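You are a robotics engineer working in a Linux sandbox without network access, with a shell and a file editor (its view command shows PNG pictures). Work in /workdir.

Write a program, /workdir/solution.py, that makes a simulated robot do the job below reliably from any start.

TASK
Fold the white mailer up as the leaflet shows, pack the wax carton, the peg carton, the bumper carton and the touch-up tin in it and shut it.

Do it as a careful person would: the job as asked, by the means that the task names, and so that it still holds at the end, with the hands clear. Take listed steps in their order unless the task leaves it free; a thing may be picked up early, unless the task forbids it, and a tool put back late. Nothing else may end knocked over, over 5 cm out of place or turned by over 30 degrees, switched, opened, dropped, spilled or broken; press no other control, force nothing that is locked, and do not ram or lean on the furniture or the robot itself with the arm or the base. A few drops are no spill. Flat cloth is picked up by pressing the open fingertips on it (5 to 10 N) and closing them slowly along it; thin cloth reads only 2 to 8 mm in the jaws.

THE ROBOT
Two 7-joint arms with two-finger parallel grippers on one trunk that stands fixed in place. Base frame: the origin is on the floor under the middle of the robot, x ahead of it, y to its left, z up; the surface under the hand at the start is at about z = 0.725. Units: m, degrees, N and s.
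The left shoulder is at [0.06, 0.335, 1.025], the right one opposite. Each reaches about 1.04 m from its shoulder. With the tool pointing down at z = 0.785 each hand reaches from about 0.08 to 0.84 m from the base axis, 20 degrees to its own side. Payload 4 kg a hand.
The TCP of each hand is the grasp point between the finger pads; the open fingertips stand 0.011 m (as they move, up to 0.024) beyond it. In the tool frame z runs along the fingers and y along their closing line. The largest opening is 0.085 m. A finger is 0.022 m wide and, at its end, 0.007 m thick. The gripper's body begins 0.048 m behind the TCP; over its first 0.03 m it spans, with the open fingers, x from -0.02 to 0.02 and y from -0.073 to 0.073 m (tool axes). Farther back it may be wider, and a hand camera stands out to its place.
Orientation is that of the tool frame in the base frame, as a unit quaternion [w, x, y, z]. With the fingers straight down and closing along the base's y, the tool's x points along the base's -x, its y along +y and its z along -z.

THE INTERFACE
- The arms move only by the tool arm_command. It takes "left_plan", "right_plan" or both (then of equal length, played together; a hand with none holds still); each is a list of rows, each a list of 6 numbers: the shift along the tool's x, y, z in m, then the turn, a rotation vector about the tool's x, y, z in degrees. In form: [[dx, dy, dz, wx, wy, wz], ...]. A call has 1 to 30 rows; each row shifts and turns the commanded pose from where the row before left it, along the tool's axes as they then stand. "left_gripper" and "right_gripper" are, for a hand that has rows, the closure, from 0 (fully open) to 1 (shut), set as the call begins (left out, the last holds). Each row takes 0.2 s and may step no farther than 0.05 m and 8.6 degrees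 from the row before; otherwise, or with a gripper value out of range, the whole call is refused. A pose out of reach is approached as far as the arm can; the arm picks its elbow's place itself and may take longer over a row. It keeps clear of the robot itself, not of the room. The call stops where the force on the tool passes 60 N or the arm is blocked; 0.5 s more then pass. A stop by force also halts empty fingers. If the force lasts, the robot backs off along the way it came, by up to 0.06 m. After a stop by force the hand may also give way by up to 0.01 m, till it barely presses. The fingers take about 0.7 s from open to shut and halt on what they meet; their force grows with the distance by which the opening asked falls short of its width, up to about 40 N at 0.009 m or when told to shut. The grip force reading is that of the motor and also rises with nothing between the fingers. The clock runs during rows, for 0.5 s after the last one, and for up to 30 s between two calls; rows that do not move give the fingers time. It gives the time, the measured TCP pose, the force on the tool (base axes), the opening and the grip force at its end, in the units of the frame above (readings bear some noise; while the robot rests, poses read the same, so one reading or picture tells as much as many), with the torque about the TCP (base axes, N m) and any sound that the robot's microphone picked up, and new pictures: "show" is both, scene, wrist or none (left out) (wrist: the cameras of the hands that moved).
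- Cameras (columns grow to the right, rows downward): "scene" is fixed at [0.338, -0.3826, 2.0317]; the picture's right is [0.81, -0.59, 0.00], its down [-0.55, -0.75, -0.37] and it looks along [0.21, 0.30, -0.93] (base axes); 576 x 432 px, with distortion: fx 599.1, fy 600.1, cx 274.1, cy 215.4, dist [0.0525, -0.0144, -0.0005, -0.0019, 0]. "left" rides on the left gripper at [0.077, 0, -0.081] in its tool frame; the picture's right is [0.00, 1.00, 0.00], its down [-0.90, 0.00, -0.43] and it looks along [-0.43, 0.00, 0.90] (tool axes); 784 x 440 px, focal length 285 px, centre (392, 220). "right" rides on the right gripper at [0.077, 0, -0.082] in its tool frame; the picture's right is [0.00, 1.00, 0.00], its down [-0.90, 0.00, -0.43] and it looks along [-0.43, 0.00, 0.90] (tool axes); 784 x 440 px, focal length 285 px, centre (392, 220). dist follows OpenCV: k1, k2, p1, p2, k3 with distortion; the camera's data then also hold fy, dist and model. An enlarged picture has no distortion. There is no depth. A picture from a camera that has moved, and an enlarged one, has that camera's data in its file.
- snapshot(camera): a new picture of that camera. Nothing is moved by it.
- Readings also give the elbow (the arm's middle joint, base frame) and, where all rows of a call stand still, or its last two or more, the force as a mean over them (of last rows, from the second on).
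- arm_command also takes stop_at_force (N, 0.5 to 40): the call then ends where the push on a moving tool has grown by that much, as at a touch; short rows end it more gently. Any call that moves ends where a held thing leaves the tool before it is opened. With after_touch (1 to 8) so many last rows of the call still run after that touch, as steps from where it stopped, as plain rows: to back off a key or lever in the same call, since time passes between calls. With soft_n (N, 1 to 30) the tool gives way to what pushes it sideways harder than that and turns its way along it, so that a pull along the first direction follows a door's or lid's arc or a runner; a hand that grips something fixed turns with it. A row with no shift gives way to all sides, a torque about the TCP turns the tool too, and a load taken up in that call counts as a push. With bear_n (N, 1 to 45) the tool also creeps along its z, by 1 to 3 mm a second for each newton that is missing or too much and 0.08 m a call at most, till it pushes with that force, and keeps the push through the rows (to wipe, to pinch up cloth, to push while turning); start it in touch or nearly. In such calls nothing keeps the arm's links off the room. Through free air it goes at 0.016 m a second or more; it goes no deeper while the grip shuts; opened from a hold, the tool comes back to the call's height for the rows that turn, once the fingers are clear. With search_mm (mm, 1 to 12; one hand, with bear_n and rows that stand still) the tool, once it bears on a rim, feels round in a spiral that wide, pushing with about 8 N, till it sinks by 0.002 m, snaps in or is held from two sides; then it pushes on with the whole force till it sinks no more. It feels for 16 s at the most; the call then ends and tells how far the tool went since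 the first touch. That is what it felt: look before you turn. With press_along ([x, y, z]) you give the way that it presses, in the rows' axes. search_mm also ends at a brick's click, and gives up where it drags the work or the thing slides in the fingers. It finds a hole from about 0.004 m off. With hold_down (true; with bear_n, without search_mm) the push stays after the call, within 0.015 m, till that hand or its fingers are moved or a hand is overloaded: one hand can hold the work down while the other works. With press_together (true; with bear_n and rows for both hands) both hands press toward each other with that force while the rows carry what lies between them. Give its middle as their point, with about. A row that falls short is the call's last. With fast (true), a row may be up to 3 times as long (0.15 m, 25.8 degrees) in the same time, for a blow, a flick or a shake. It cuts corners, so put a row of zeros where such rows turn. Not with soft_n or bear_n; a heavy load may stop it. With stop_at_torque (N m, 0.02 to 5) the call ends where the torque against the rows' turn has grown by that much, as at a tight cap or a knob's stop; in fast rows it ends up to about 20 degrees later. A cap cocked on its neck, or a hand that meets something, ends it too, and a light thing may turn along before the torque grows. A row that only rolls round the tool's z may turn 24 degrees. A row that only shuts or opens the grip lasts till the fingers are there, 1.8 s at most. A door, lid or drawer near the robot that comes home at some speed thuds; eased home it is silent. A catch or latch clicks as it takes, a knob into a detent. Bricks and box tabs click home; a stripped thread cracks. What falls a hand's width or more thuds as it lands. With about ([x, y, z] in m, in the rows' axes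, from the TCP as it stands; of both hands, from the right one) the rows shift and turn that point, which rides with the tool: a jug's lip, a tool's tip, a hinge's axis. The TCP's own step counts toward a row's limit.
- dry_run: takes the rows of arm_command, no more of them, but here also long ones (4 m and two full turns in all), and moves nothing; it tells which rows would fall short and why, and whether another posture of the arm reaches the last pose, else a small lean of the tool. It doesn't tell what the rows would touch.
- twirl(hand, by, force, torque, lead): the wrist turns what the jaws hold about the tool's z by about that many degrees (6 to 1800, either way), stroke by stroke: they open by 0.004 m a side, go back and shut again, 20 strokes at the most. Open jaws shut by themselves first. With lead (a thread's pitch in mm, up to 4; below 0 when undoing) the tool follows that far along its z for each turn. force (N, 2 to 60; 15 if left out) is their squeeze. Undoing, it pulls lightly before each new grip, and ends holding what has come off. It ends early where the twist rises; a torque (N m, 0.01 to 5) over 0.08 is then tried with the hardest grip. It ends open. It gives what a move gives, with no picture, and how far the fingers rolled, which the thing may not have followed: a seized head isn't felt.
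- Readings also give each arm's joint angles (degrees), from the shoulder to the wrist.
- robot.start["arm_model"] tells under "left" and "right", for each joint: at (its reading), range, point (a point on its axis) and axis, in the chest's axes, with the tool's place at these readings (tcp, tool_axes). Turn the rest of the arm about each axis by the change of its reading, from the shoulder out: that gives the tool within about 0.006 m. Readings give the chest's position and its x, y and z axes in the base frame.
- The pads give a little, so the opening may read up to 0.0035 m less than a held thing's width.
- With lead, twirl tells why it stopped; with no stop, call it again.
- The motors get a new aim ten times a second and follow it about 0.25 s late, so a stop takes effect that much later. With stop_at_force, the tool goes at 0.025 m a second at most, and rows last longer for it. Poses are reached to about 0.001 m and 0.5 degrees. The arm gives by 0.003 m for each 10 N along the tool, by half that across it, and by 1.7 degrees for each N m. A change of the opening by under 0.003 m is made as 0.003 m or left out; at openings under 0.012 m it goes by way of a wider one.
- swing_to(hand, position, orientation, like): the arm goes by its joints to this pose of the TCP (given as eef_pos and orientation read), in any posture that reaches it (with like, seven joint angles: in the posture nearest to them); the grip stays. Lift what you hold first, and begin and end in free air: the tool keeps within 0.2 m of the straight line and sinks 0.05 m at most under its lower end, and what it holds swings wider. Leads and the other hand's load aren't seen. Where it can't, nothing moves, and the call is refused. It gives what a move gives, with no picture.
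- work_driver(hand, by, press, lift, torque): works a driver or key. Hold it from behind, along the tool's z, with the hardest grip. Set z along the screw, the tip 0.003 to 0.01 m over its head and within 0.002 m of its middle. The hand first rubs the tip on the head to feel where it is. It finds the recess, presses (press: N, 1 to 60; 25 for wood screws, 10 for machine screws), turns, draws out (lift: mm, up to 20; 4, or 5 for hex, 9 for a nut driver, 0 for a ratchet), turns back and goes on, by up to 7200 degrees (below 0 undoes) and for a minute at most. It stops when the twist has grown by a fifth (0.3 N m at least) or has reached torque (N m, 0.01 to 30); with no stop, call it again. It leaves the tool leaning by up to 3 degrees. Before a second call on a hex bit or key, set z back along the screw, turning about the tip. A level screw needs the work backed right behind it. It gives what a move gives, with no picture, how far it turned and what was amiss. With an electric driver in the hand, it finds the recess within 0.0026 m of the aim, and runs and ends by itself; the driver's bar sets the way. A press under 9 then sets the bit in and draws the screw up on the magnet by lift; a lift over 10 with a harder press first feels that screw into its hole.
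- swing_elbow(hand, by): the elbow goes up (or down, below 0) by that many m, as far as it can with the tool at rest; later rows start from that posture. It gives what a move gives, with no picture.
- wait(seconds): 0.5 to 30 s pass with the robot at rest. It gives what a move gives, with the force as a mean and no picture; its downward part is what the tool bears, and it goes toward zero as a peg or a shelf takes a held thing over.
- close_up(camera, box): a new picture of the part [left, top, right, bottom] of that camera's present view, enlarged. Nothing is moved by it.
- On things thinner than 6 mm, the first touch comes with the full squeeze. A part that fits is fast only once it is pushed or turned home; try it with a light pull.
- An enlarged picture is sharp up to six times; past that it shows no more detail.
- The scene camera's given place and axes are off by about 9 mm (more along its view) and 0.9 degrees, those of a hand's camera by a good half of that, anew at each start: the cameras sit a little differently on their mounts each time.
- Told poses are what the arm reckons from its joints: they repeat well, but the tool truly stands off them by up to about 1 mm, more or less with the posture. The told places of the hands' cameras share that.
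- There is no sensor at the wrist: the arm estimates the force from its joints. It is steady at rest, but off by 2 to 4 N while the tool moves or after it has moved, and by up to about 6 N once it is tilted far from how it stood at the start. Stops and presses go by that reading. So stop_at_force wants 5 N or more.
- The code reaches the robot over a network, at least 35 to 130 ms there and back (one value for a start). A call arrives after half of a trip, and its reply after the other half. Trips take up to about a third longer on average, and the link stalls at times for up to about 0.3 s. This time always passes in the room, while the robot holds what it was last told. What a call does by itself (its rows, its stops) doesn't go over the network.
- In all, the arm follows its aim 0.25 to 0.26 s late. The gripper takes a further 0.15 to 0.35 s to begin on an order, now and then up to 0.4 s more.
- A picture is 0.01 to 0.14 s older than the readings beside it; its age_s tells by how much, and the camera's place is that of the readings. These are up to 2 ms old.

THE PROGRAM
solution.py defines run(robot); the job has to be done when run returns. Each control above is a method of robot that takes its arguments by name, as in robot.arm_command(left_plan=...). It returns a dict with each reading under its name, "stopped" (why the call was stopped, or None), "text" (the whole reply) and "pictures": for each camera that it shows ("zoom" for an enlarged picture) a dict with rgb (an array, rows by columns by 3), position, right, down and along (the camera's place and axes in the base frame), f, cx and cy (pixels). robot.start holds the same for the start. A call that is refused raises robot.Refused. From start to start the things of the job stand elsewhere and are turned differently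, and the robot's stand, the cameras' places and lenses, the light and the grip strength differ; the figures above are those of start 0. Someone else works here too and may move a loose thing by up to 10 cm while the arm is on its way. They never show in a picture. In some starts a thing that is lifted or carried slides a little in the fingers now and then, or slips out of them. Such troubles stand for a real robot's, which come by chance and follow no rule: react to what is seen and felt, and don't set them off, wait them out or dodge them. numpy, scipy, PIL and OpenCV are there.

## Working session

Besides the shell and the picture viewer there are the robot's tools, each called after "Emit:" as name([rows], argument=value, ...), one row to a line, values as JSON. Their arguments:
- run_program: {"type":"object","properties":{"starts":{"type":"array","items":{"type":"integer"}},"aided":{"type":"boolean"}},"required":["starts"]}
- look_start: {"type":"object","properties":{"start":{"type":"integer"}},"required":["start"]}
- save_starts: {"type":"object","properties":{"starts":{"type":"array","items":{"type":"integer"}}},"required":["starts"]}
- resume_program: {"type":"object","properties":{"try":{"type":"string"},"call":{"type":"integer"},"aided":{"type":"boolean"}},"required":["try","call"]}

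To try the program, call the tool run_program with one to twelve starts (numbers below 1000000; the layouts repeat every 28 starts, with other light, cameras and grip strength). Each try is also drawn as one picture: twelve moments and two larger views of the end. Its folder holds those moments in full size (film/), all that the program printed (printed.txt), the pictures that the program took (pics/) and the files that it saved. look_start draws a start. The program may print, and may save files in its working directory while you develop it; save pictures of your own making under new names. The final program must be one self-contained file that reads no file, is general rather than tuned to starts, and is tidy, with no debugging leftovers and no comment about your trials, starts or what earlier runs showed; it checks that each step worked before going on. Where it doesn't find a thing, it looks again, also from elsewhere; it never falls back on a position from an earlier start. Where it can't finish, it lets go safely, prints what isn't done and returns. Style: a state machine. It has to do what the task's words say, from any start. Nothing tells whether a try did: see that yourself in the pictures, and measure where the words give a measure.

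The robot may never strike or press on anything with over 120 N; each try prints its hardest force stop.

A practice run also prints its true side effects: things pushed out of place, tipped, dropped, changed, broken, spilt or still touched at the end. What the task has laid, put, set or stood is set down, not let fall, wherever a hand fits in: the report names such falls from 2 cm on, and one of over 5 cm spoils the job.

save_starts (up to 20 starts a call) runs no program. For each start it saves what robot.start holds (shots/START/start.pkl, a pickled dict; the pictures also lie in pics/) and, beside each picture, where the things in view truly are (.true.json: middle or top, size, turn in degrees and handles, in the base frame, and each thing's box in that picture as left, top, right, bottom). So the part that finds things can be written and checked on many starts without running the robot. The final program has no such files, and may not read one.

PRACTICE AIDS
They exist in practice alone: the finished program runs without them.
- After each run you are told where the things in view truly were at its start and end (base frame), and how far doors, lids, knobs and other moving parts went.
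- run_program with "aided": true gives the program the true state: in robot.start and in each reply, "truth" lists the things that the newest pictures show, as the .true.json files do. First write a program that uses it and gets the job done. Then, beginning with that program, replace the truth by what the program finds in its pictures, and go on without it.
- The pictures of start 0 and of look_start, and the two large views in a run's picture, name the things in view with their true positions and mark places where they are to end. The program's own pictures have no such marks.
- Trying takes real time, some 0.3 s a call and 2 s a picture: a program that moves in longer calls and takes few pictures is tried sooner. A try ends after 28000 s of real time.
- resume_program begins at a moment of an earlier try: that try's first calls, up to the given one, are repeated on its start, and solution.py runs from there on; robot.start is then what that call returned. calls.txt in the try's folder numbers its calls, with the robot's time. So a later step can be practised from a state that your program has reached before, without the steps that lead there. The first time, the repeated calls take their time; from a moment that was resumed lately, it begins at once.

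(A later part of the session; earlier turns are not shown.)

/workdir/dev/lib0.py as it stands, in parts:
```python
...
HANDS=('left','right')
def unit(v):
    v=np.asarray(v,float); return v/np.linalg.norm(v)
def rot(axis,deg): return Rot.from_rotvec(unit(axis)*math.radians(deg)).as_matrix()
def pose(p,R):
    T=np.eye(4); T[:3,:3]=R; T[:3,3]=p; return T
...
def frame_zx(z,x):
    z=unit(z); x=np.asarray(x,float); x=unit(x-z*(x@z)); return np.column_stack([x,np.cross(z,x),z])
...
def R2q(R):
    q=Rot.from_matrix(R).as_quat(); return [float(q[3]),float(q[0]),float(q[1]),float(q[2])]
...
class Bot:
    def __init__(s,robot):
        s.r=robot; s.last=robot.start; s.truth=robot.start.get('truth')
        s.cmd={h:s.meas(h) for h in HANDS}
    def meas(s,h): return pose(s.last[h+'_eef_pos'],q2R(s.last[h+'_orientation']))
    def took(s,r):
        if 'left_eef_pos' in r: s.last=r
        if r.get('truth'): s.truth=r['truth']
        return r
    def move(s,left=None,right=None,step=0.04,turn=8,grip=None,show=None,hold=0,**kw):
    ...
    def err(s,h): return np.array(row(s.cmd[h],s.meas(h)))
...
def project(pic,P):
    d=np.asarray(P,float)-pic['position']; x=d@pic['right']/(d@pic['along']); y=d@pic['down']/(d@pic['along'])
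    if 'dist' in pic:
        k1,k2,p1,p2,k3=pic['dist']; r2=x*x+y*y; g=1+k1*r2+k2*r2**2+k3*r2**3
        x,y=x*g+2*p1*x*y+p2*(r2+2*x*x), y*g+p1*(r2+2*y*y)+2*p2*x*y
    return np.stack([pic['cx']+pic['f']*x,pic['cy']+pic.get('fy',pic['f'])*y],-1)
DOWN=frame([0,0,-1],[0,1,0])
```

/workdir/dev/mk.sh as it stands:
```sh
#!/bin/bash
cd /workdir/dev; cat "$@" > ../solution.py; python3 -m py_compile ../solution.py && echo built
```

```bash
cd /workdir; d=$(ls -d runs/* | tail -1); ls $d $d/pics; cat $d/printed.txt | head -120
```

```text
runs/004_start23:
blank.pkl
calls.txt
film
film.png
pics
printed.txt
solution.py

runs/004_start23/pics:
000_left.json
000_left.png
000_right.json
000_right.png
000_scene.json
000_scene.png
002_zoom.json
002_zoom.png
003_zoom.json
003_zoom.png
004_zoom.json
004_zoom.png
005_zoom.json
005_zoom.png
006_zoom.json
006_zoom.png
007_zoom.json
007_zoom.png
008_zoom.json
008_zoom.png
009_zoom.json
009_zoom.png
010_zoom.json
010_zoom.png
011_left.json
011_left.png
011_right.json
011_right.png
011_scene.json
011_scene.png
012_right.json
012_right.png
012_scene.json
012_scene.png
013_left.json
013_left.png
014_zoom.json
014_zoom.png
016_zoom.json
016_zoom.png
019_left.json
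019_left.png
020_zoom.json
020_zoom.png
1.989753007888794 t: 3.2
left_eef_pos: [0.4503, 0.4992, 1.0002]
left_orientation: [0.0, 0.0, 1.0, 0.0]
left_ft_force: [-0.3, 0.9, -0.2]
left_wrist_torque: [-0.11, 0.04, -0.08]
left_grip_width: 0.0851
left_finger_force: 0.0
left_joint angles: [-64.2, 32.0, -64.7, 91.5, 29.6, 75.6, 175.4]
left_elbow: [0.1471, 0.53, 1.385]
right_eef_pos: [0.4502, -0.4996, 0.9995]
right_orientation: [0.001, -0.001, 1.0, 0.0]
right_ft_force: [-1.1, 2.5, 1.1]
right_wrist_torque: [-0.4, -0.11, -0.02]
right_grip_width: 0.0851
right_finger_force: 0.0
right_joint angles: [-68.5, 41.4, -80.8, 91.5, 41.2, 82.7, 164.4]
right_elbow: [0.15, -0.589, 1.3441]
left joints allow a turn about the tool's z of: [30.0, -360.0]
right joints allow a turn about the tool's z of: [360.0, -30.0]
chest position: [0.0002, -0.0001, 1.0249]
chest axes: [[1.0, 0.0, 0.0], [0.0, 1.0, 0.0], [0.0, 0.0, 1.0]]
[-0.0003 -0.0008 -0.0002  0.      0.      0.    ] [-0.0002  0.0004  0.0005 -0.     -0.1146 -0.1146]
t: 8.5
left_eef_pos: [0.4969, 0.1473, 0.9534]
left_orientation: [-0.359, -0.567, 0.648, -0.36]
left_ft_force: [1.3, 0.9, 1.6]
left_wrist_torque: [0.16, 0.07, 0.03]
left_grip_width: 0.0851
left_finger_force: 0.1
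left_joint angles: [-44.8, 56.0, -58.4, 100.7, -21.3, 49.3, 112.8]
left_elbow: [0.2988, 0.5789, 1.265]
right_eef_pos: [0.492, -0.1694, 0.9389]
right_orientation: [0.001, -0.63, 0.777, 0.0]
right_ft_force: [-1.5, -0.9, 1.7]
right_wrist_torque: [0.09, -0.22, 0.1]
right_grip_width: 0.0851
right_finger_force: 0.2
right_joint angles: [-13.9, 80.8, -118.2, 91.7, 78.8, 117.4, 175.2]
right_elbow: [0.4589, -0.4443, 1.098]
right hand out of reach, approached as far as the arm can: row 13 (row 13: joint 6, 7 at its end (1 is at the shoulder); short by 0.023 m and 6.0 degrees)
left joints allow a turn about the tool's z of: [140.0, -320.0]
right joints allow a turn about the tool's z of: [360.0, 0.0]
chest position: [0.0002, -0.0001, 1.0249]
chest axes: [[1.0, 0.0, 0.0], [0.0, 1.0, 0.0], [0.0, 0.0, 1.0]]
[-0.0085  0.0031 -0.0262 -3.4523 -3.591   5.5885] [ 0.0494  0.008  -0.0089  0.0811 -0.0811 11.929 ]
t: 11.4
left_eef_pos: [0.4969, 0.1472, 0.9534]
left_orientation: [-0.36, -0.566, 0.649, -0.359]
left_ft_force: [1.3, 0.9, 1.6]
left_mean force: [1.26, 0.88, 1.62]
left_wrist_torque: [0.16, 0.07, 0.02]
left_grip_width: 0.0851
left_finger_force: 0.1
left_joint angles: [-44.8, 56.0, -58.4, 100.7, -21.3, 49.3, 112.8]
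left_elbow: [0.2988, 0.5789, 1.265]
right_eef_pos: [0.492, -0.1694, 0.939]
right_orientation: [0.001, -0.63, 0.777, 0.0]
right_ft_force: [-1.6, -0.8, 1.6]
right_mean force: [-1.67, -0.98, 1.56]
right_wrist_torque: [0.06, -0.23, 0.09]
right_grip_width: 0.0
right_finger_force: 22.5
right_joint angles: [-13.9, 80.7, -118.2, 91.7, 78.8, 117.4, 175.2]
right_elbow: [0.4589, -0.4443, 1.098]
right joints allow a turn about the tool's z of: [360.0, 0.0]
chest position: [0.0002, -0.0001, 1.0249]
chest axes: [[1.0, 0.0, 0.0], [0.0, 1.0, 0.0], [0.0, 0.0, 1.0]]
```

```bash
cd /workdir; cat > dev/mont.py <<'EOF'
import sys,glob
from PIL import Image, ImageDraw
def mont(files,out,cols=3,scale=1):
    ims=[Image.open(f).convert('RGB') for f in files]
    w=max(i.size[0] for i in ims); h=max(i.size[1] for i in ims)
    rows=(len(ims)+cols-1)//cols
    W=Image.new('RGB',(w*cols,h*rows))
    for k,(i,f) in enumerate(zip(ims,files)):
        ImageDraw.Draw(i).text((3,3),f.split('/')[-1],fill=(255,0,0))
        W.paste(i,((k%cols)*w,(k//cols)*h))
    if scale!=1: W=W.resize((int(W.size[0]*scale),int(W.size[1]*scale)),Image.LANCZOS)
    W.save(out)
if __name__=='__main__':
    mont(sys.argv[3:],'/tmp/a.png',int(sys.argv[1]),float(sys.argv[2]))
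EOF
d=runs/004_start23/pics; python3 dev/mont.py 2 1 $d/013_left.png $d/014_zoom.png $d/016_zoom.png $d/020_zoom.png
```

```text
(no output)
```

View /tmp/a.png

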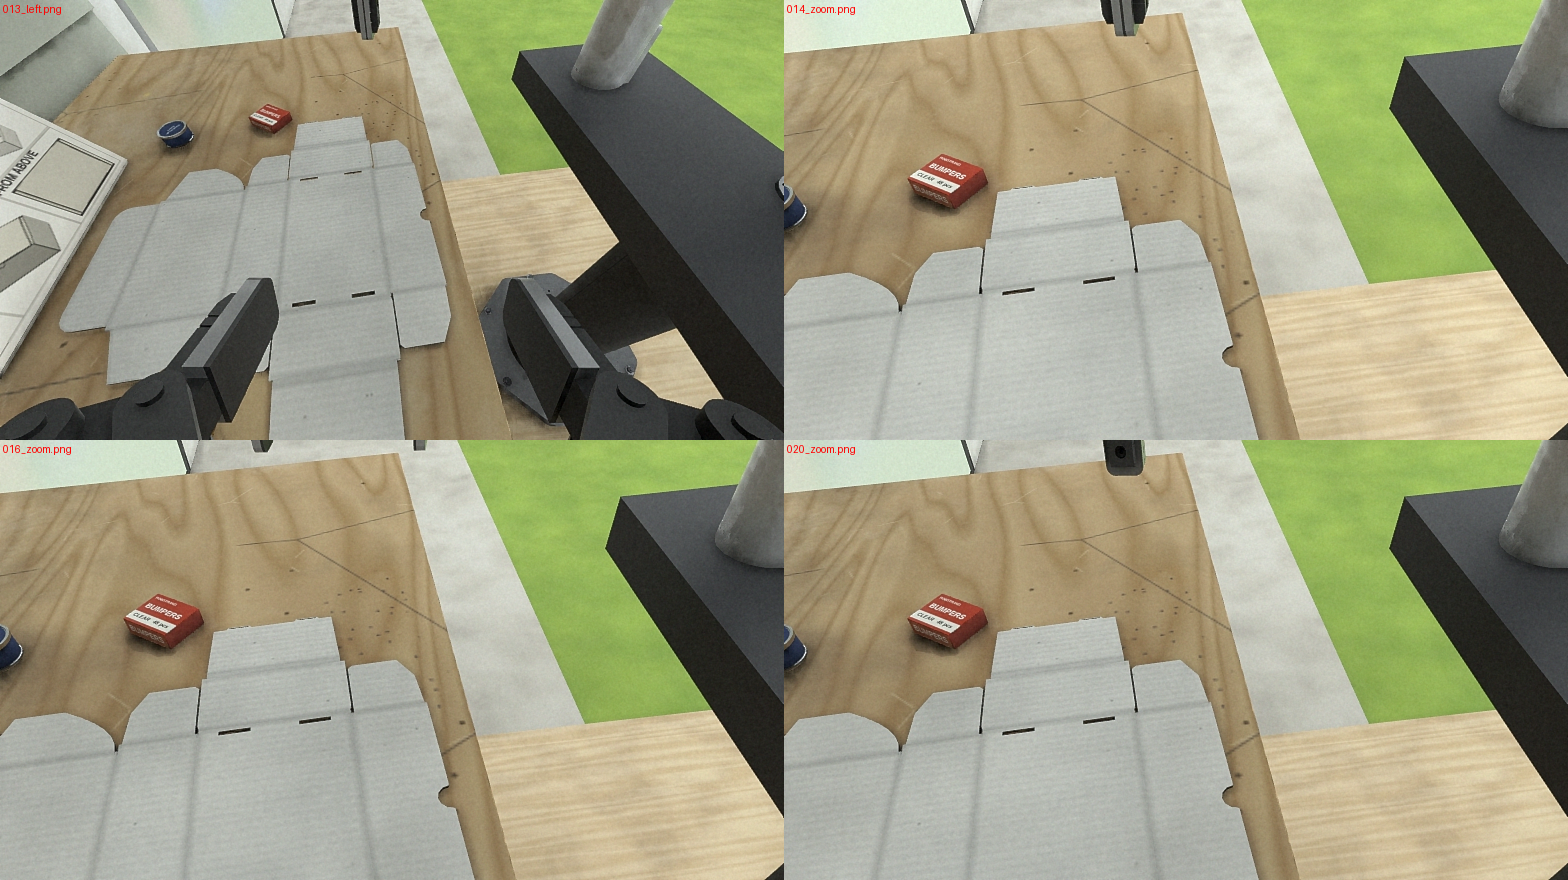

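```bash
cd /workdir; cat > dev/rect.py <<'EOF'
import pickle,sys
sys.path.insert(0,'/workdir/dev')
from lib0 import *
M,out=pickle.load(open('/workdir/runs/004_start23/blank.pkl','rb'))
s=2800
xs=np.arange(-.28,.28,1/s); ys=np.arange(.37,-.16,-1/s)
X,Y=np.meshgrid(xs,ys)
P=(np.stack([X,Y,0*X+.003,0*X+1],-1)@M.T)[...,:3]
img=np.zeros(X.shape+(3,),np.uint8)
for p in out:
    u=project(p,P).astype(np.float32)
    w=cv2.remap(p['rgb'],u[...,0]-.5,u[...,1]-.5,cv2.INTER_CUBIC)
    ok=(u[...,0]>2)&(u[...,0]<p['rgb'].shape[1]-2)&(u[...,1]>2)&(u[...,1]<p['rgb'].shape[0]-2)
    img[ok]=w[ok]
cv2.imwrite('/tmp/rect_raw.png',img[...,::-1])
for x in np.arange(-.25,.26,.05):
    c=int((x+.28)*s); img[::6,c]=(255,0,0); cv2.putText(img,f'{x*1000:.0f}',(c,15),0,.5,(255,0,0))
for y in np.arange(-.15,.36,.05):
    c=int((.37-y)*s); img[c,::6]=(255,0,0); cv2.putText(img,f'{y*1000:.0f}',(0,c),0,.5,(255,0,0))
cv2.imwrite('/tmp/a.png',img[...,::-1])
EOF
python3 dev/rect.py
```

```text
(no output)
```

View /tmp/a.png

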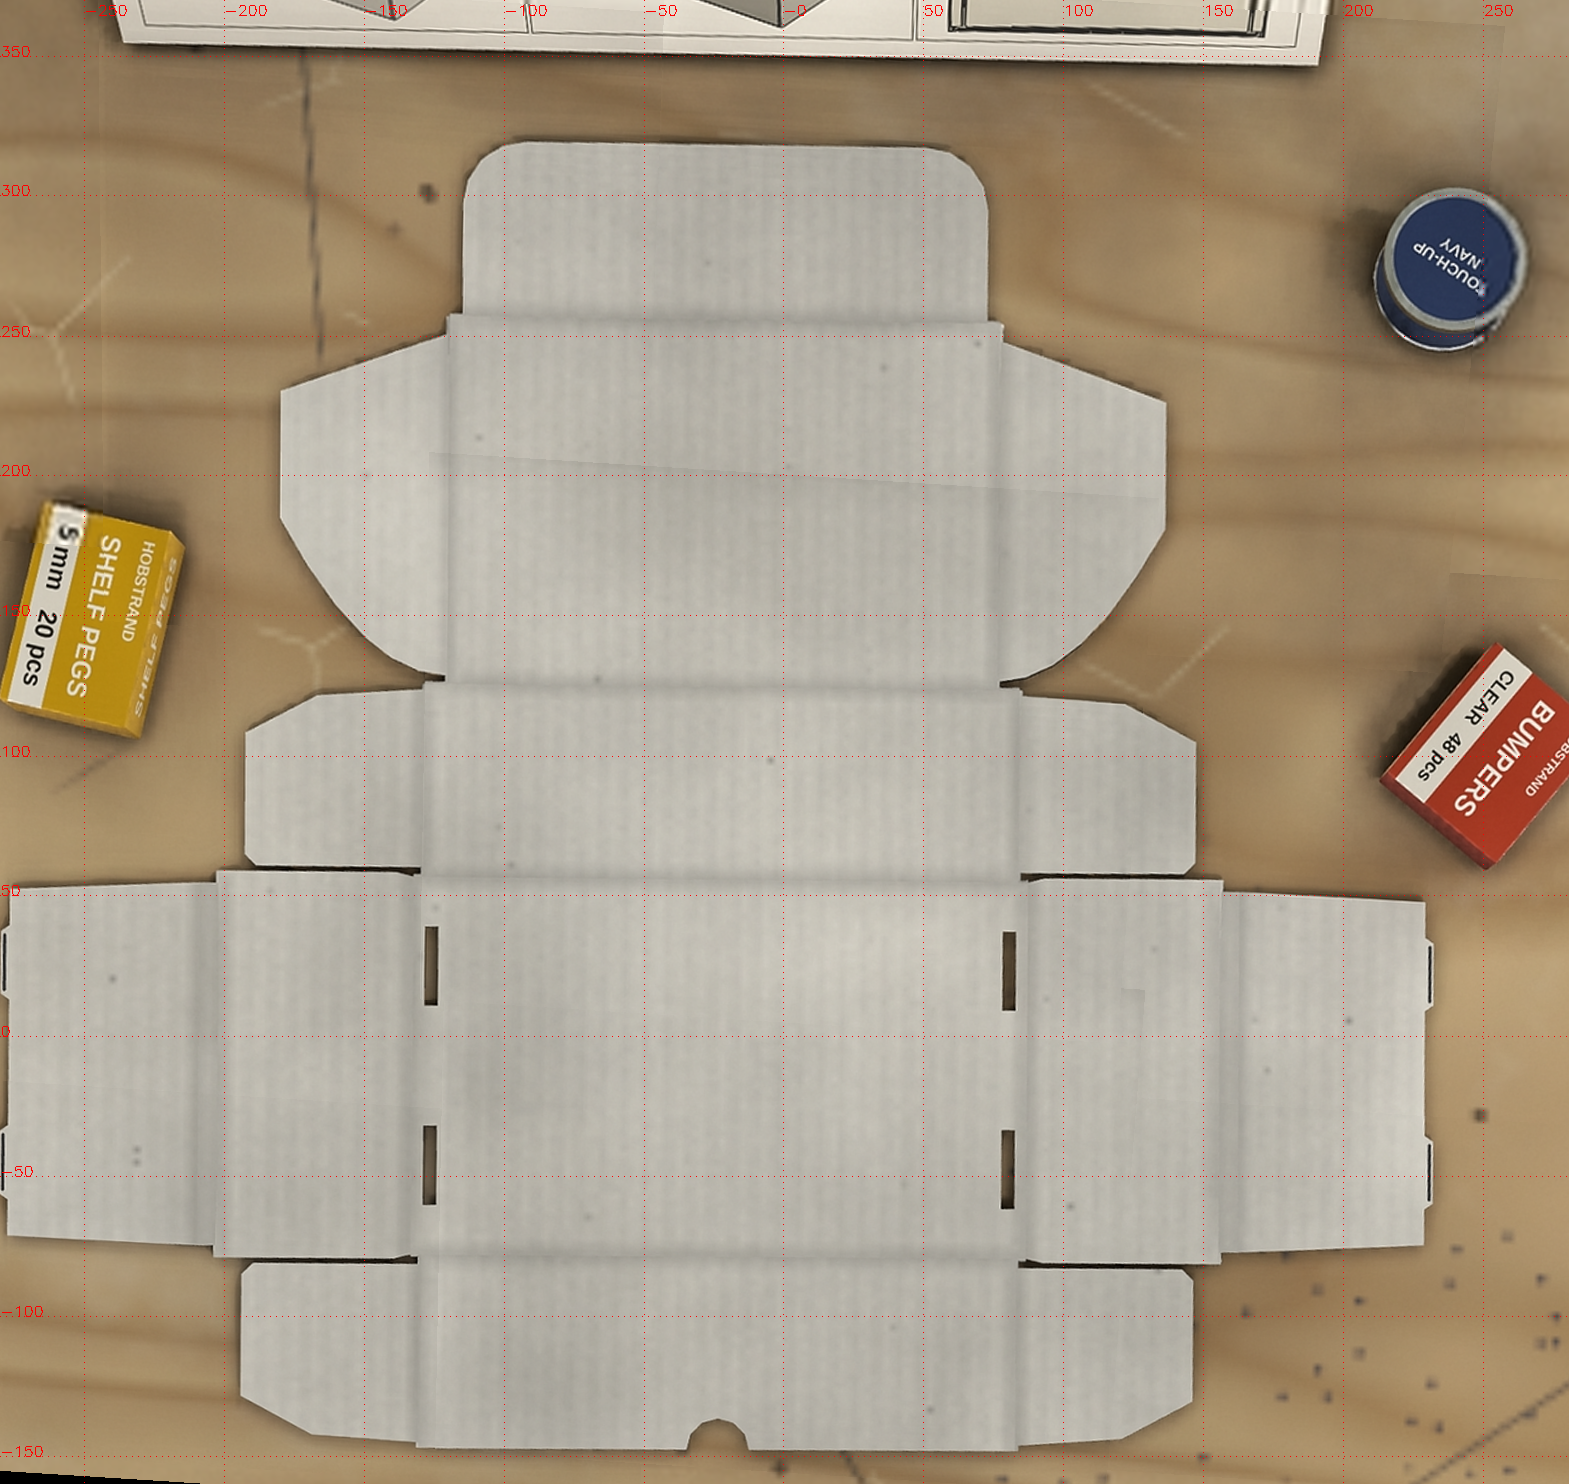

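```bash
cd /workdir; python3 -c "
import json,numpy as np,collections
acc=collections.defaultdict(list)
for s in range(28):
    th={}
    for c in ['scene','left','right']:
        for t in json.load(open(f'shots/{s}/pics/000_{c}.true.json'))['things']: th[t['name']]=t
    m=th['white mailer']; c=np.array(m['centre']); a=np.radians(m['yaw'])
    try:
        d=np.array(th['white mailer right inner wall']['handles'][0])-th['white mailer left inner wall']['handles'][0]; a=np.arctan2(d[1],d[0])
    except Exception: pass
    R=np.array([[np.cos(a),-np.sin(a),0],[np.sin(a),np.cos(a),0],[0,0,1]])
    for n,t in th.items():
        if 'pivot' in t:
            acc[n].append(np.r_[(np.array(t['centre'])-c)@R,(np.array(t['pivot'])-c)@R,(np.array(t.get('handles',[c])[0])-c)@R]*1000)
np.set_printoptions(precision=1,suppress=True,linewidth=200)
for n,v in sorted(acc.items()): print(n,len(v),np.mean(v,0))
"
cat >> dev/lib0.py <<'EOF'
class Arm:
    def __init__(s,model,chest):
        s.at=np.radians(model['at']); s.lim=np.radians(model['range'])
        s.pt=np.array(model['point'])+chest; s.ax=np.array([unit(a) for a in model['axis']])
        s.T0=pose(np.array(model['tcp'])+chest,Rot.from_matrix(np.array(model['tool_axes']).T).as_matrix())
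        s.K=np.array([[[0,-a[2],a[1]],[a[2],0,-a[0]],[-a[1],a[0],0]] for a in s.ax]); s.K2=s.K@s.K
    def fk(s,q):
        d=q-s.at; Rs=np.eye(3)+np.sin(d)[:,None,None]*s.K+(1-np.cos(d))[:,None,None]*s.K2
        R=np.eye(3); t=np.zeros(3); P=np.empty((7,3)); A=np.empty((7,3))
        for i in range(7):
            P[i]=R@s.pt[i]+t; A[i]=R@s.ax[i]
            R=R@Rs[i]; t=P[i]-R@s.pt[i]
        return pose(t,R)@s.T0,P,A
    def ik(s,T,q,iters=60,pull=0.15):
        q=np.array(q,float); mid=s.lim.mean(1); half=(s.lim[:,1]-s.lim[:,0])/2
        for k in range(iters):
            F,P,A=s.fk(q)
            e=np.r_[T[:3,3]-F[:3,3],0.3*cv2.Rodrigues(T[:3,:3]@F[:3,:3].T)[0].ravel()]
            J=np.vstack([np.cross(A,F[:3,3]-P).T,0.3*A.T])
            Ji=J.T@np.linalg.inv(J@J.T+1e-4*np.eye(6))
            u=(q-mid)/half; dq=Ji@e
            if k<iters-6: dq+=(np.eye(7)-Ji@J)@(-pull*u**7*3)
            m=np.abs(dq).max()
            q=np.clip(q+dq*min(1,0.3/max(m,1e-9)),s.lim[:,0],s.lim[:,1])
            if m<2e-4: break
        return q,np.linalg.norm(e)
EOF
cat >> dev/lib0.py <<'EOF'
def arms(start): return {h:Arm(start['arm_model'][h],np.array(start['chest position'])) for h in HANDS}
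def swing(b,h,T,seeds=()):
    a=b.arm[h]; q0=np.radians(b.last[h+'_joint angles']); best=None
    for q7 in (q0[6],-2.,0.,2.):
        qs=a.at.copy(); qs[6]=q7
        q,e=a.ik(T,qs); mg=np.minimum(q-a.lim[:,0],a.lim[:,1]-q).min()
        c=e*100-min(mg,.5)+.1*np.abs(q-a.at)[:6].sum()
        if best is None or c<best[0]: best=(c,q)
    r=b.took(b.r.swing_to(hand=h,position=[float(v) for v in T[:3,3]],orientation=R2q(T[:3,:3]),like=[float(v) for v in np.degrees(best[1])]))
    b.cmd[h]=T if not r['stopped'] else b.meas(h)
    return r
EOF
sed -i "s/        s.cmd={h:s.meas(h) for h in HANDS}/        s.cmd={h:s.meas(h) for h in HANDS}; s.arm=arms(robot.start) if 'arm_model' in robot.start else None/" dev/lib0.py
cat > dev/e2.py <<'EOF'
def run(robot):
    import pickle
    b=Bot(robot); out=[]
    def shot(box=None):
        r=robot.snapshot(camera='left') if box is None else robot.close_up(camera='left',box=box)
        p=list(r['pictures'].values())[0]; out.append((p,b.meas('right'),b.last['right_grip_width']))
    swing(b,'right',pose([.55,-.2,.90],rot([0,0,1],-90)@DOWN))
    swing(b,'left',pose([.55,.08,.98],frame_zx([0,-1,.2],[0,0,1])))
    print(b.last['left_joint angles'],b.last['right_joint angles'],b.err('left'),b.err('right'))
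    def box(w):
        p=out[0][0]; u=project(p,(b.meas('right')@[0,0,-.045,1])[:3]); return [int(u[0]-w*1.78),int(u[1]-w),int(u[0]+w*1.78),int(u[1]+w)]
    shot(); shot(box(65))
    b.move(right=b.cmd['right'],grip={'right':1},hold=5); shot(box(65))
    b.move(right=pose([.55,-.2,.90],rot([0,0,1],-180)@DOWN)); shot(box(65)); shot()
    b.move(right=pose([.55,-.2,.90],rot([0,0,1],-270)@DOWN)); shot(box(65))
    for g in (.9,.75,.5,.25):
        b.move(right=b.cmd['right'],grip={'right':g},hold=5); print(g,b.last['right_grip_width'],b.last['right_finger_force'])
        if g==.5: shot(box(65))
    pickle.dump(out,open('grip.pkl','wb'))
EOF
dev/mk.sh lib0.py e2.py
```

```text
white mailer back wall 7 [ -0.5 100.8   0.   -0.4  66.3   0.    0.    0.    0. ]
white mailer front wall 18 [   0.2 -100.2    0.     0.2  -66.6    0.     0.     0.     0. ]
white mailer left back ear 13 [-134.9   99.1    0.  -104.9  101.1    0.  -159.3   95.1    0. ]
white mailer left front ear 26 [-134.8  -99.4    0.  -104.8 -101.4    0.  -159.3  -95.4    0. ]
white mailer left inner wall 24 [-216.6   -0.1    0.  -182.9   -0.1    0.  -242.3   -0.2    0. ]
white mailer left lid wing 7 [-123.   200.3    0.   -97.6  197.6    0.  -148.5  214.1    0. ]
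white mailer left outer wall 27 [-142.4   -0.1    0.  -108.3   -0.2    0.     0.     0.     0. ]
white mailer left wall top 26 [-179.9   -0.1    0.  -176.2   -0.     0.     0.     0.     0. ]
white mailer lid 4 [ -1.1 199.5   0.   -0.7 134.3   0.    0.    0.    0. ]
white mailer right back ear 19 [134.8  99.4   0.  104.8 101.4   0.  159.2  95.3   0. ]
white mailer right front ear 24 [ 135.2  -99.1    0.   105.1 -101.2    0.   159.6  -95.1    0. ]
white mailer right inner wall 24 [216.7   0.1   0.  183.2   0.2   0.  242.6   0.1   0. ]
white mailer right lid wing 9 [121.8 200.9   0.   96.3 198.2   0.  147.2 215.    0. ]
white mailer right outer wall 24 [142.6   0.1   0.  108.4   0.1   0.    0.    0.    0. ]
white mailer right wall top 25 [180.    0.2   0.  176.4   0.2   0.    0.    0.    0. ]
white mailer tuck flap 3 [ -1.1 294.7   0.   -0.6 263.8   0.   -0.9 317.5   0. ]
built
```

Emit:
run_program(starts=[23])

```text
start 23: the program crashed; ended at 6 s after 2 calls; force stops 0; side effects: none; picture: runs/005_start23/film.png
truly, at the start (base frame, m): white mailer middle [0.572, -0.053, 0.726], turned -88.0 degrees; wax carton middle [0.752, 0.289, 0.733], turned -166.0 degrees; white mailer inside top [0.576, -0.053, 0.728], turned -88.0 degrees; peg carton middle [0.716, 0.172, 0.735], turned 169.0 degrees; bumper carton middle [0.694, -0.319, 0.734], turned 143.0 degrees; touch-up tin middle [0.863, -0.296, 0.737], turned 59.0 degrees; white mailer left inner wall middle [0.563, 0.164, 0.726], turned to 0.0 degrees (shut 90.0, open 0.0); white mailer left wall top middle [0.565, 0.127, 0.726], turned to 0.0 degrees (shut 90.0, open 0.0); white mailer left outer wall middle [0.566, 0.089, 0.726], turned to 0.0 degrees (shut 90.0, open 0.0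); white mailer left front ear middle [0.467, 0.078, 0.726], turned to -0.0 degrees (shut 90.0, open 0.0); white mailer left back ear middle [0.665, 0.086, 0.726], turned to 0.0 degrees (shut 90.0, open 0.0); white mailer front wall middle [0.471, -0.057, 0.726], turned to 0.0 degrees (shut 90.0, open 0.0); white mailer right front ear middle [0.478, -0.192, 0.726], turned to -0.0 degrees (shut 90.0, open 0.0); white mailer right inner wall middle [0.58, -0.269, 0.726], turned to 0.0 degrees (shut 90.0, open 0.0); white mailer right wall top middle [0.579, -0.233, 0.726], turned to 0.0 degrees (shut 90.0, open 0.0); white mailer right outer wall middle [0.577, -0.195, 0.726], turned to 0.0 degrees (shut 90.0, open 0.0)
truly, at the end (base frame, m): white mailer middle [0.572, -0.053, 0.726], turned -88.0 degrees; wax carton middle [0.752, 0.289, 0.733], turned -166.0 degrees; white mailer inside top [0.576, -0.053, 0.728], turned -88.0 degrees; peg carton middle [0.716, 0.172, 0.735], turned 169.0 degrees; bumper carton middle [0.694, -0.319, 0.734], turned 143.0 degrees; touch-up tin middle [0.863, -0.296, 0.737], turned 59.0 degrees; white mailer right outer wall middle [0.577, -0.195, 0.726], turned to 0.0 degrees (shut 90.0, open 0.0); white mailer right wall top middle [0.579, -0.233, 0.726], turned to 0.0 degrees (shut 90.0, open 0.0); white mailer right front ear middle [0.478, -0.192, 0.726], turned to -0.0 degrees (shut 90.0, open 0.0); white mailer right inner wall middle [0.58, -0.269, 0.726], turned to 0.0 degrees (shut 90.0, open 0.0); white mailer right back ear middle [0.676, -0.184, 0.726], turned to 0.0 degrees (shut 90.0, open 0.0); white mailer front wall middle [0.471, -0.057, 0.726], turned to 0.0 degrees (shut 90.0, open 0.0); white mailer left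 inner wall middle [0.563, 0.164, 0.726], turned to 0.0 degrees (shut 90.0, open 0.0); white mailer left wall top middle [0.565, 0.127, 0.726], turned to 0.0 degrees (shut 90.0, open 0.0); white mailer back wall middle [0.672, -0.049, 0.726], turned to -0.0 degrees (shut 90.0, open 0.0); white mailer left outer wall middle [0.566, 0.089, 0.726], turned to 0.0 degrees (shut 90.0, open 0.0)
truly, parts that move: white mailer left inner wall turns from 90 (shut) to 0 (open) degrees: 0 at the start, 0 to 0 on the way, 0 at the end; white mailer left wall top turns from 90 (shut) to 0 (open) degrees: 0 at the start, 0 to 0 on the way, 0 at the end; white mailer left outer wall turns from 90 (shut) to 0 (open) degrees: 0 at the start, 0 to 0 on the way, 0 at the end; white mailer left front ear turns from 90 (shut) to 0 (open) degrees: -0 at the start, -0 to -0 on the way, -0 at the end; white mailer left back ear turns from 90 (shut) to 0 (open) degrees: 0 at the start, 0 to 0 on the way, 0 at the end; white mailer front wall turns from 90 (shut) to 0 (open) degrees: 0 at the start, 0 to 0 on the way, 0 at the end; white mailer right front ear turns from 90 (shut) to 0 (open) degrees: -0 at the start, -0 to -0 on the way, -0 at the end; white mailer right inner wall turns from 90 (shut) to 0 (open) degrees: 0 at the start, 0 to 0 on the way, 0 at the end
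Traceback (most recent call last):
  File "solution.py", line 117, in run
    swing(b,'left',pose([.55,.08,.98],frame_zx([0,-1,.2],[0,0,1])))
    ~~~~~^^^^^^^^^^^^^^^^^^^^^^^^^^^^^^^^^^^^^^^^^^^^^^^^^^^^^^^^^^
  File "solution.py", line 107, in swing
    r=b.took(b.r.swing_to(hand=h,position=[float(v) for v in T[:3,3]],orientation=R2q(T[:3,:3]),like=[float(v) for v in np.degrees(best[1])]))
             ~~~~~~~~~~~~^^^^^^^^^^^^^^^^^^^^^^^^^^^^^^^^^^^^^^^^^^^^^^^^^^^^^^^^^^^^^^^^^^^^^^^^^^^^^^^^^^^^^^^^^^^^^^^^^^^^^^^^^^^^^^^^^^^^
Refused: it found no way there; nothing moved
```

```bash
cd /workdir/dev; cat > t1.py <<'EOF'
from lib0 import *
import pickle
st=pickle.load(open('../shots/23/start.pkl','rb')); A=arms(st)
a=A['left']
T,P,_=a.fk(np.radians([-44.8, 56.0, -58.4, 100.7, -21.3, 49.3, 112.8])); print(T[:3,3],R2q(T[:3,:3]),P[3])
T,P,_=A['right'].fk(np.radians([-13.9, 80.8, -118.2, 91.7, 78.8, 117.4, 175.2])); print(T[:3,3],R2q(T[:3,:3]),P[3])
T,P,Ax=a.fk(np.zeros(7)); print(T,P,Ax)
T,P,Ax=A['right'].fk(np.zeros(7)); print(T,P,Ax)
for T in [pose([.55,.08,.98],frame_zx([0,-1,.2],[0,0,1])),pose([.55,.08,.90],frame_zx([0,-1,0],[0,0,1])),pose([.5,.1,.90],frame_zx([.5,-1,0],[0,0,1]))]:
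  for q7 in (-2,0,2):
    qs=a.at.copy(); qs[6]=q7; q,e=a.ik(T,qs); print(np.degrees(q).round(),e,a.fk(q)[1][3])
EOF
python3 t1.py
```

```text
[0.497  0.1474 0.9533] [-0.35980143173280627, -0.5665611001398899, 0.6483229134140217, -0.35948414356360037] [0.2996 0.5795 1.2647]
[ 0.4921 -0.1696  0.9389] [0.0010291297044967803, -0.6296367293363041, 0.7768890071120857, -2.4313174099660733e-05] [ 0.459  -0.4439  1.0978]
[[-1.      0.0001  0.0002  0.0602]
 [-0.0001 -1.      0.      0.3287]
 [ 0.0002  0.      1.      2.0695]
 [ 0.      0.      0.      1.    ]] [[0.0602 0.3299 0.8965]
 [0.0602 0.3353 1.0249]
 [0.0602 0.3417 1.2353]
 [0.0602 0.3352 1.4457]
 [0.0602 0.3289 1.6541]
 [0.0602 0.3288 1.76  ]
 [0.0602 0.3286 1.9275]] [[ 0.      0.     -1.    ]
 [-0.0001  1.      0.    ]
 [ 0.0001 -0.      1.    ]
 [ 0.      1.     -0.    ]
 [-0.     -0.      1.    ]
 [-0.0001  1.     -0.    ]
 [ 0.0002  0.      1.    ]]
[[-1.     -0.0001 -0.0001  0.0602]
 [ 0.0001 -1.      0.0001 -0.3287]
 [-0.0001  0.0001  1.      2.0694]
 [ 0.      0.      0.      1.    ]] [[ 0.0602 -0.3301  0.8965]
 [ 0.0602 -0.3355  1.0249]
 [ 0.0602 -0.3419  1.2353]
 [ 0.0603 -0.3355  1.4456]
 [ 0.0602 -0.329   1.654 ]
 [ 0.0602 -0.3288  1.7599]
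 [ 0.0602 -0.3287  1.9273]] [[ 0.      0.      1.    ]
 [-0.      1.      0.    ]
 [ 0.0001 -0.     -1.    ]
 [ 0.0001  1.     -0.    ]
 [ 0.     -0.0001 -1.    ]
 [ 0.0001  1.     -0.0001]
 [ 0.0001 -0.0001 -1.    ]]
[-26.  70. -33.  94. 109. -78. -27.] 1.5469873155811597e-05 [0.4114 0.5091 1.1719]
[-43.  97. -77.  93. -22.  45. 121.] 3.744049830206531e-05 [0.3574 0.6246 0.9801]
[-43.  95. -74.  93. -27.  46. 124.] 3.6690335890063955e-05 [0.3609 0.623  0.9953]
[-20.  69. -21.  93. 108. -76. -24.] 1.436427958308311e-05 [0.4266 0.4693 1.1779]
[-43.  96. -73.  92. -13.  42. 116.] 3.282386988891861e-05 [0.3589 0.6239 0.9862]
[-43.  94. -69.  92. -19.  43. 121.] 3.141776468165453e-05 [0.3636 0.6209 1.003 ]
[-60. 118. -83. 128. 134.  12. -17.] 0.0002931176488853518 [0.2396 0.6588 0.833 ]
[-45.  82. -48. 128.  76. -43.  28.] 2.9432587112416086e-07 [0.3484 0.6306 1.0849]
[-58. 108. -74. 128.  28.  -9.  86.] 2.7910805438279743e-07 [0.2638 0.6756 0.8975]
```

```bash
cd /workdir/dev; python3 - <<'EOF'
s=open('lib0.py').read()
s=s.replace("c=e*100-min(mg,.5)+.1*np.abs(q-a.at)[:6].sum()","c=e*100-min(mg,.5)+.3*np.abs(q-q0)[:6].sum()+(1 if q[5]<0 else 0)")
open('lib0.py','w').write(s)
EOF
./mk.sh lib0.py e2.py
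```

```text
built
```

Emit:
run_program(starts=[23], aided=true)

```text
start 23: the program crashed; ended at 6 s after 2 calls; force stops 0; side effects: none; picture: runs/006_start23/film.png
truly, at the start (base frame, m): white mailer middle [0.572, -0.053, 0.726], turned -88.0 degrees; wax carton middle [0.752, 0.289, 0.733], turned -166.0 degrees; white mailer inside top [0.576, -0.053, 0.728], turned -88.0 degrees; peg carton middle [0.716, 0.172, 0.735], turned 169.0 degrees; bumper carton middle [0.694, -0.319, 0.734], turned 143.0 degrees; touch-up tin middle [0.863, -0.296, 0.737], turned 59.0 degrees; white mailer left inner wall middle [0.563, 0.164, 0.726], turned to 0.0 degrees (shut 90.0, open 0.0); white mailer left wall top middle [0.565, 0.127, 0.726], turned to 0.0 degrees (shut 90.0, open 0.0); white mailer left outer wall middle [0.566, 0.089, 0.726], turned to 0.0 degrees (shut 90.0, open 0.0); white mailer left front ear middle [0.467, 0.078, 0.726], turned to -0.0 degrees (shut 90.0, open 0.0); white mailer left back ear middle [0.665, 0.086, 0.726], turned to 0.0 degrees (shut 90.0, open 0.0); white mailer front wall middle [0.471, -0.057, 0.726], turned to 0.0 degrees (shut 90.0, open 0.0); white mailer right front ear middle [0.478, -0.192, 0.726], turned to -0.0 degrees (shut 90.0, open 0.0); white mailer right inner wall middle [0.58, -0.269, 0.726], turned to 0.0 degrees (shut 90.0, open 0.0); white mailer right wall top middle [0.579, -0.233, 0.726], turned to 0.0 degrees (shut 90.0, open 0.0); white mailer right outer wall middle [0.577, -0.195, 0.726], turned to 0.0 degrees (shut 90.0, open 0.0)
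truly, at the end (base frame, m): white mailer middle [0.572, -0.053, 0.726], turned -88.0 degrees; wax carton middle [0.752, 0.289, 0.733], turned -166.0 degrees; white mailer inside top [0.576, -0.053, 0.728], turned -88.0 degrees; peg carton middle [0.716, 0.172, 0.735], turned 169.0 degrees; bumper carton middle [0.694, -0.319, 0.734], turned 143.0 degrees; touch-up tin middle [0.863, -0.296, 0.737], turned 59.0 degrees; white mailer right outer wall middle [0.577, -0.195, 0.726], turned to 0.0 degrees (shut 90.0, open 0.0); white mailer right wall top middle [0.579, -0.233, 0.726], turned to 0.0 degrees (shut 90.0, open 0.0); white mailer right front ear middle [0.478, -0.192, 0.726], turned to -0.0 degrees (shut 90.0, open 0.0); white mailer right inner wall middle [0.58, -0.269, 0.726], turned to 0.0 degrees (shut 90.0, open 0.0); white mailer right back ear middle [0.676, -0.184, 0.726], turned to 0.0 degrees (shut 90.0, open 0.0); white mailer front wall middle [0.471, -0.057, 0.726], turned to 0.0 degrees (shut 90.0, open 0.0); white mailer left inner wall middle [0.563, 0.164, 0.726], turned to 0.0 degrees (shut 90.0, open 0.0); white mailer left wall top middle [0.565, 0.127, 0.726], turned to 0.0 degrees (shut 90.0, open 0.0); white mailer back wall middle [0.672, -0.049, 0.726], turned to -0.0 degrees (shut 90.0, open 0.0); white mailer left outer wall middle [0.566, 0.089, 0.726], turned to 0.0 degrees (shut 90.0, open 0.0)
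truly, parts that move: white mailer left inner wall turns from 90 (shut) to 0 (open) degrees: 0 at the start, 0 to 0 on the way, 0 at the end; white mailer left wall top turns from 90 (shut) to 0 (open) degrees: 0 at the start, 0 to 0 on the way, 0 at the end; white mailer left outer wall turns from 90 (shut) to 0 (open) degrees: 0 at the start, 0 to 0 on the way, 0 at the end; white mailer left front ear turns from 90 (shut) to 0 (open) degrees: -0 at the start, -0 to -0 on the way, -0 at the end; white mailer left back ear turns from 90 (shut) to 0 (open) degrees: 0 at the start, 0 to 0 on the way, 0 at the end; white mailer front wall turns from 90 (shut) to 0 (open) degrees: 0 at the start, 0 to 0 on the way, 0 at the end; white mailer right front ear turns from 90 (shut) to 0 (open) degrees: -0 at the start, -0 to -0 on the way, -0 at the end; white mailer right inner wall turns from 90 (shut) to 0 (open) degrees: 0 at the start, 0 to 0 on the way, 0 at the end
Traceback (most recent call last):
  File "solution.py", line 117, in run
    swing(b,'left',pose([.55,.08,.98],frame_zx([0,-1,.2],[0,0,1])))
    ~~~~~^^^^^^^^^^^^^^^^^^^^^^^^^^^^^^^^^^^^^^^^^^^^^^^^^^^^^^^^^^
  File "solution.py", line 107, in swing
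    r=b.took(b.r.swing_to(hand=h,position=[float(v) for v in T[:3,3]],orientation=R2q(T[:3,:3]),like=[float(v) for v in np.degrees(best[1])]))
             ~~~~~~~~~~~~^^^^^^^^^^^^^^^^^^^^^^^^^^^^^^^^^^^^^^^^^^^^^^^^^^^^^^^^^^^^^^^^^^^^^^^^^^^^^^^^^^^^^^^^^^^^^^^^^^^^^^^^^^^^^^^^^^^^
Refused: it found no way there; nothing moved
```

```bash
cd /workdir/dev; python3 - <<'EOF'
s=open('e2.py').read()
s=s.replace("swing(b,'left',pose([.55,.08,.98],frame_zx([0,-1,.2],[0,0,1])))","b.move(left=pose([.55,.08,.90],frame_zx([.15,-1,-.15],[0,0,1])))")
s=s.replace("-.2,.90]","-.2,.83]")
open('e2.py','w').write(s)
EOF
./mk.sh lib0.py e2.py
```

```text
built
```

Emit:
run_program(starts=[23], aided=true)

```text
start 23: the program ran to its end; ended at 29 s after 16 calls; force stops 0; side effects: none; picture: runs/007_start23/film.png
truly, at the start (base frame, m): white mailer middle [0.572, -0.053, 0.726], turned -88.0 degrees; wax carton middle [0.752, 0.289, 0.733], turned -166.0 degrees; white mailer inside top [0.576, -0.053, 0.728], turned -88.0 degrees; peg carton middle [0.716, 0.172, 0.735], turned 169.0 degrees; bumper carton middle [0.694, -0.319, 0.734], turned 143.0 degrees; touch-up tin middle [0.863, -0.296, 0.737], turned 59.0 degrees; white mailer left inner wall middle [0.563, 0.164, 0.726], turned to 0.0 degrees (shut 90.0, open 0.0); white mailer left wall top middle [0.565, 0.127, 0.726], turned to 0.0 degrees (shut 90.0, open 0.0); white mailer left outer wall middle [0.566, 0.089, 0.726], turned to 0.0 degrees (shut 90.0, open 0.0); white mailer left front ear middle [0.467, 0.078, 0.726], turned to -0.0 degrees (shut 90.0, open 0.0); white mailer left back ear middle [0.665, 0.086, 0.726], turned to 0.0 degrees (shut 90.0, open 0.0); white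 mailer front wall middle [0.471, -0.057, 0.726], turned to 0.0 degrees (shut 90.0, open 0.0); white mailer right front ear middle [0.478, -0.192, 0.726], turned to -0.0 degrees (shut 90.0, open 0.0); white mailer right inner wall middle [0.58, -0.269, 0.726], turned to 0.0 degrees (shut 90.0, open 0.0); white mailer right wall top middle [0.579, -0.233, 0.726], turned to 0.0 degrees (shut 90.0, open 0.0); white mailer right outer wall middle [0.577, -0.195, 0.726], turned to 0.0 degrees (shut 90.0, open 0.0)
truly, at the end (base frame, m): white mailer middle [0.572, -0.053, 0.726], turned -88.0 degrees; wax carton middle [0.752, 0.289, 0.733], turned -166.0 degrees; white mailer inside top [0.576, -0.053, 0.728], turned -88.0 degrees; peg carton middle [0.716, 0.172, 0.735], turned 169.0 degrees; bumper carton middle [0.694, -0.319, 0.734], turned 143.0 degrees; touch-up tin middle [0.863, -0.296, 0.737], turned 59.0 degrees; white mailer right outer wall middle [0.577, -0.195, 0.726], turned to 0.0 degrees (shut 90.0, open 0.0); white mailer right wall top middle [0.579, -0.233, 0.726], turned to 0.0 degrees (shut 90.0, open 0.0); white mailer right front ear middle [0.478, -0.192, 0.726], turned to -0.0 degrees (shut 90.0, open 0.0); white mailer right inner wall middle [0.58, -0.269, 0.726], turned to 0.0 degrees (shut 90.0, open 0.0); white mailer right back ear middle [0.676, -0.184, 0.726], turned to 0.0 degrees (shut 90.0, open 0.0); white mailer left outer wall middle [0.566, 0.089, 0.726], turned to 0.0 degrees (shut 90.0, open 0.0); white mailer left wall top middle [0.565, 0.127, 0.726], turned to 0.0 degrees (shut 90.0, open 0.0); white mailer left front ear middle [0.467, 0.078, 0.726], turned to -0.0 degrees (shut 90.0, open 0.0); white mailer left inner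 wall middle [0.563, 0.164, 0.726], turned to 0.0 degrees (shut 90.0, open 0.0); white mailer front wall middle [0.471, -0.057, 0.726], turned to 0.0 degrees (shut 90.0, open 0.0)
truly, parts that move: white mailer left inner wall turns from 90 (shut) to 0 (open) degrees: 0 at the start, 0 to 0 on the way, 0 at the end; white mailer left wall top turns from 90 (shut) to 0 (open) degrees: 0 at the start, 0 to 0 on the way, 0 at the end; white mailer left outer wall turns from 90 (shut) to 0 (open) degrees: 0 at the start, 0 to 0 on the way, 0 at the end; white mailer left front ear turns from 90 (shut) to 0 (open) degrees: -0 at the start, -0 to -0 on the way, -0 at the end; white mailer left back ear turns from 90 (shut) to 0 (open) degrees: 0 at the start, 0 to 0 on the way, 0 at the end; white mailer front wall turns from 90 (shut) to 0 (open) degrees: 0 at the start, 0 to 0 on the way, 0 at the end; white mailer right front ear turns from 90 (shut) to 0 (open) degrees: -0 at the start, -0 to -0 on the way, -0 at the end; white mailer right inner wall turns from 90 (shut) to 0 (open) degrees: 0 at the start, 0 to 0 on the way, 0 at the end
[-41.5, 78.9, -58.4, 103.9, -47.7, 32.9, 142.1] [-19.0, 60.0, -67.1, 90.0, 58.2, 70.3, 31.0] [ 0.0003  0.0002  0.     -0.0684 -0.008   0.1176] [ 0.0003  0.0001 -0.0001 -0.2431 -0.081  -0.1621]
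0.9 0.008 0.1
0.75 0.0207 0.1
0.5 0.0428 0.0
0.25 0.0639 0.1
```

```bash
cd /workdir/dev; cat > t2.py <<'EOF'
from lib0 import *
import pickle
out=pickle.load(open('../runs/007_start23/grip.pkl','rb'))
tiles=[]
s=3200
for i,ax in ((1,0),(6,0),(5,0),(3,1)):
    p,T,w=out[i]
    # rectify on the tool plane facing the camera
    R=T[:3,:3]; v=R.T@(p['position']-T[:3,3]); k=0 if abs(v[0])<abs(v[1]) else 1
    us=np.arange(-.11,.11,1/s); zs=np.arange(-.13,.035,1/s); U,Z=np.meshgrid(us,zs)
    L=np.zeros(U.shape+(3,)); L[...,k]=U; L[...,2]=Z
    u=project(p,L@R.T+T[:3,3]).astype(np.float32)
    im=cv2.remap(p['rgb'],u[...,0]-.5,u[...,1]-.5,cv2.INTER_CUBIC)
    im=(255*(im/255.)**.55).astype(np.uint8)
    for x in np.arange(-.1,.101,.02):
        c=int((x+.11)*s); im[::5,c]=(255,0,0); cv2.putText(im,f'{x*1000:.0f}',(c,12),0,.4,(255,0,0))
    for y in np.arange(-.12,.03,.02):
        c=int((y+.13)*s); im[c,::5]=(255,0,0); cv2.putText(im,f'{y*1000:.0f}',(0,c),0,.4,(255,0,0))
    print(i,'xy'[k],w,v); tiles.append(im)
cv2.imwrite('/tmp/a.png',np.vstack([np.hstack(tiles[:2]),np.hstack(tiles[2:])])[...,::-1])
EOF
python3 t2.py
```

```text
1 y 0.0851 [ 0.3482 -0.0087 -0.1575]
6 y 0.0428 [-0.3491  0.0091 -0.1557]
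5 y 0.0 [-0.3494  0.0102 -0.1557]
3 x 0.0 [-0.0111 -0.3488 -0.157 ]
```

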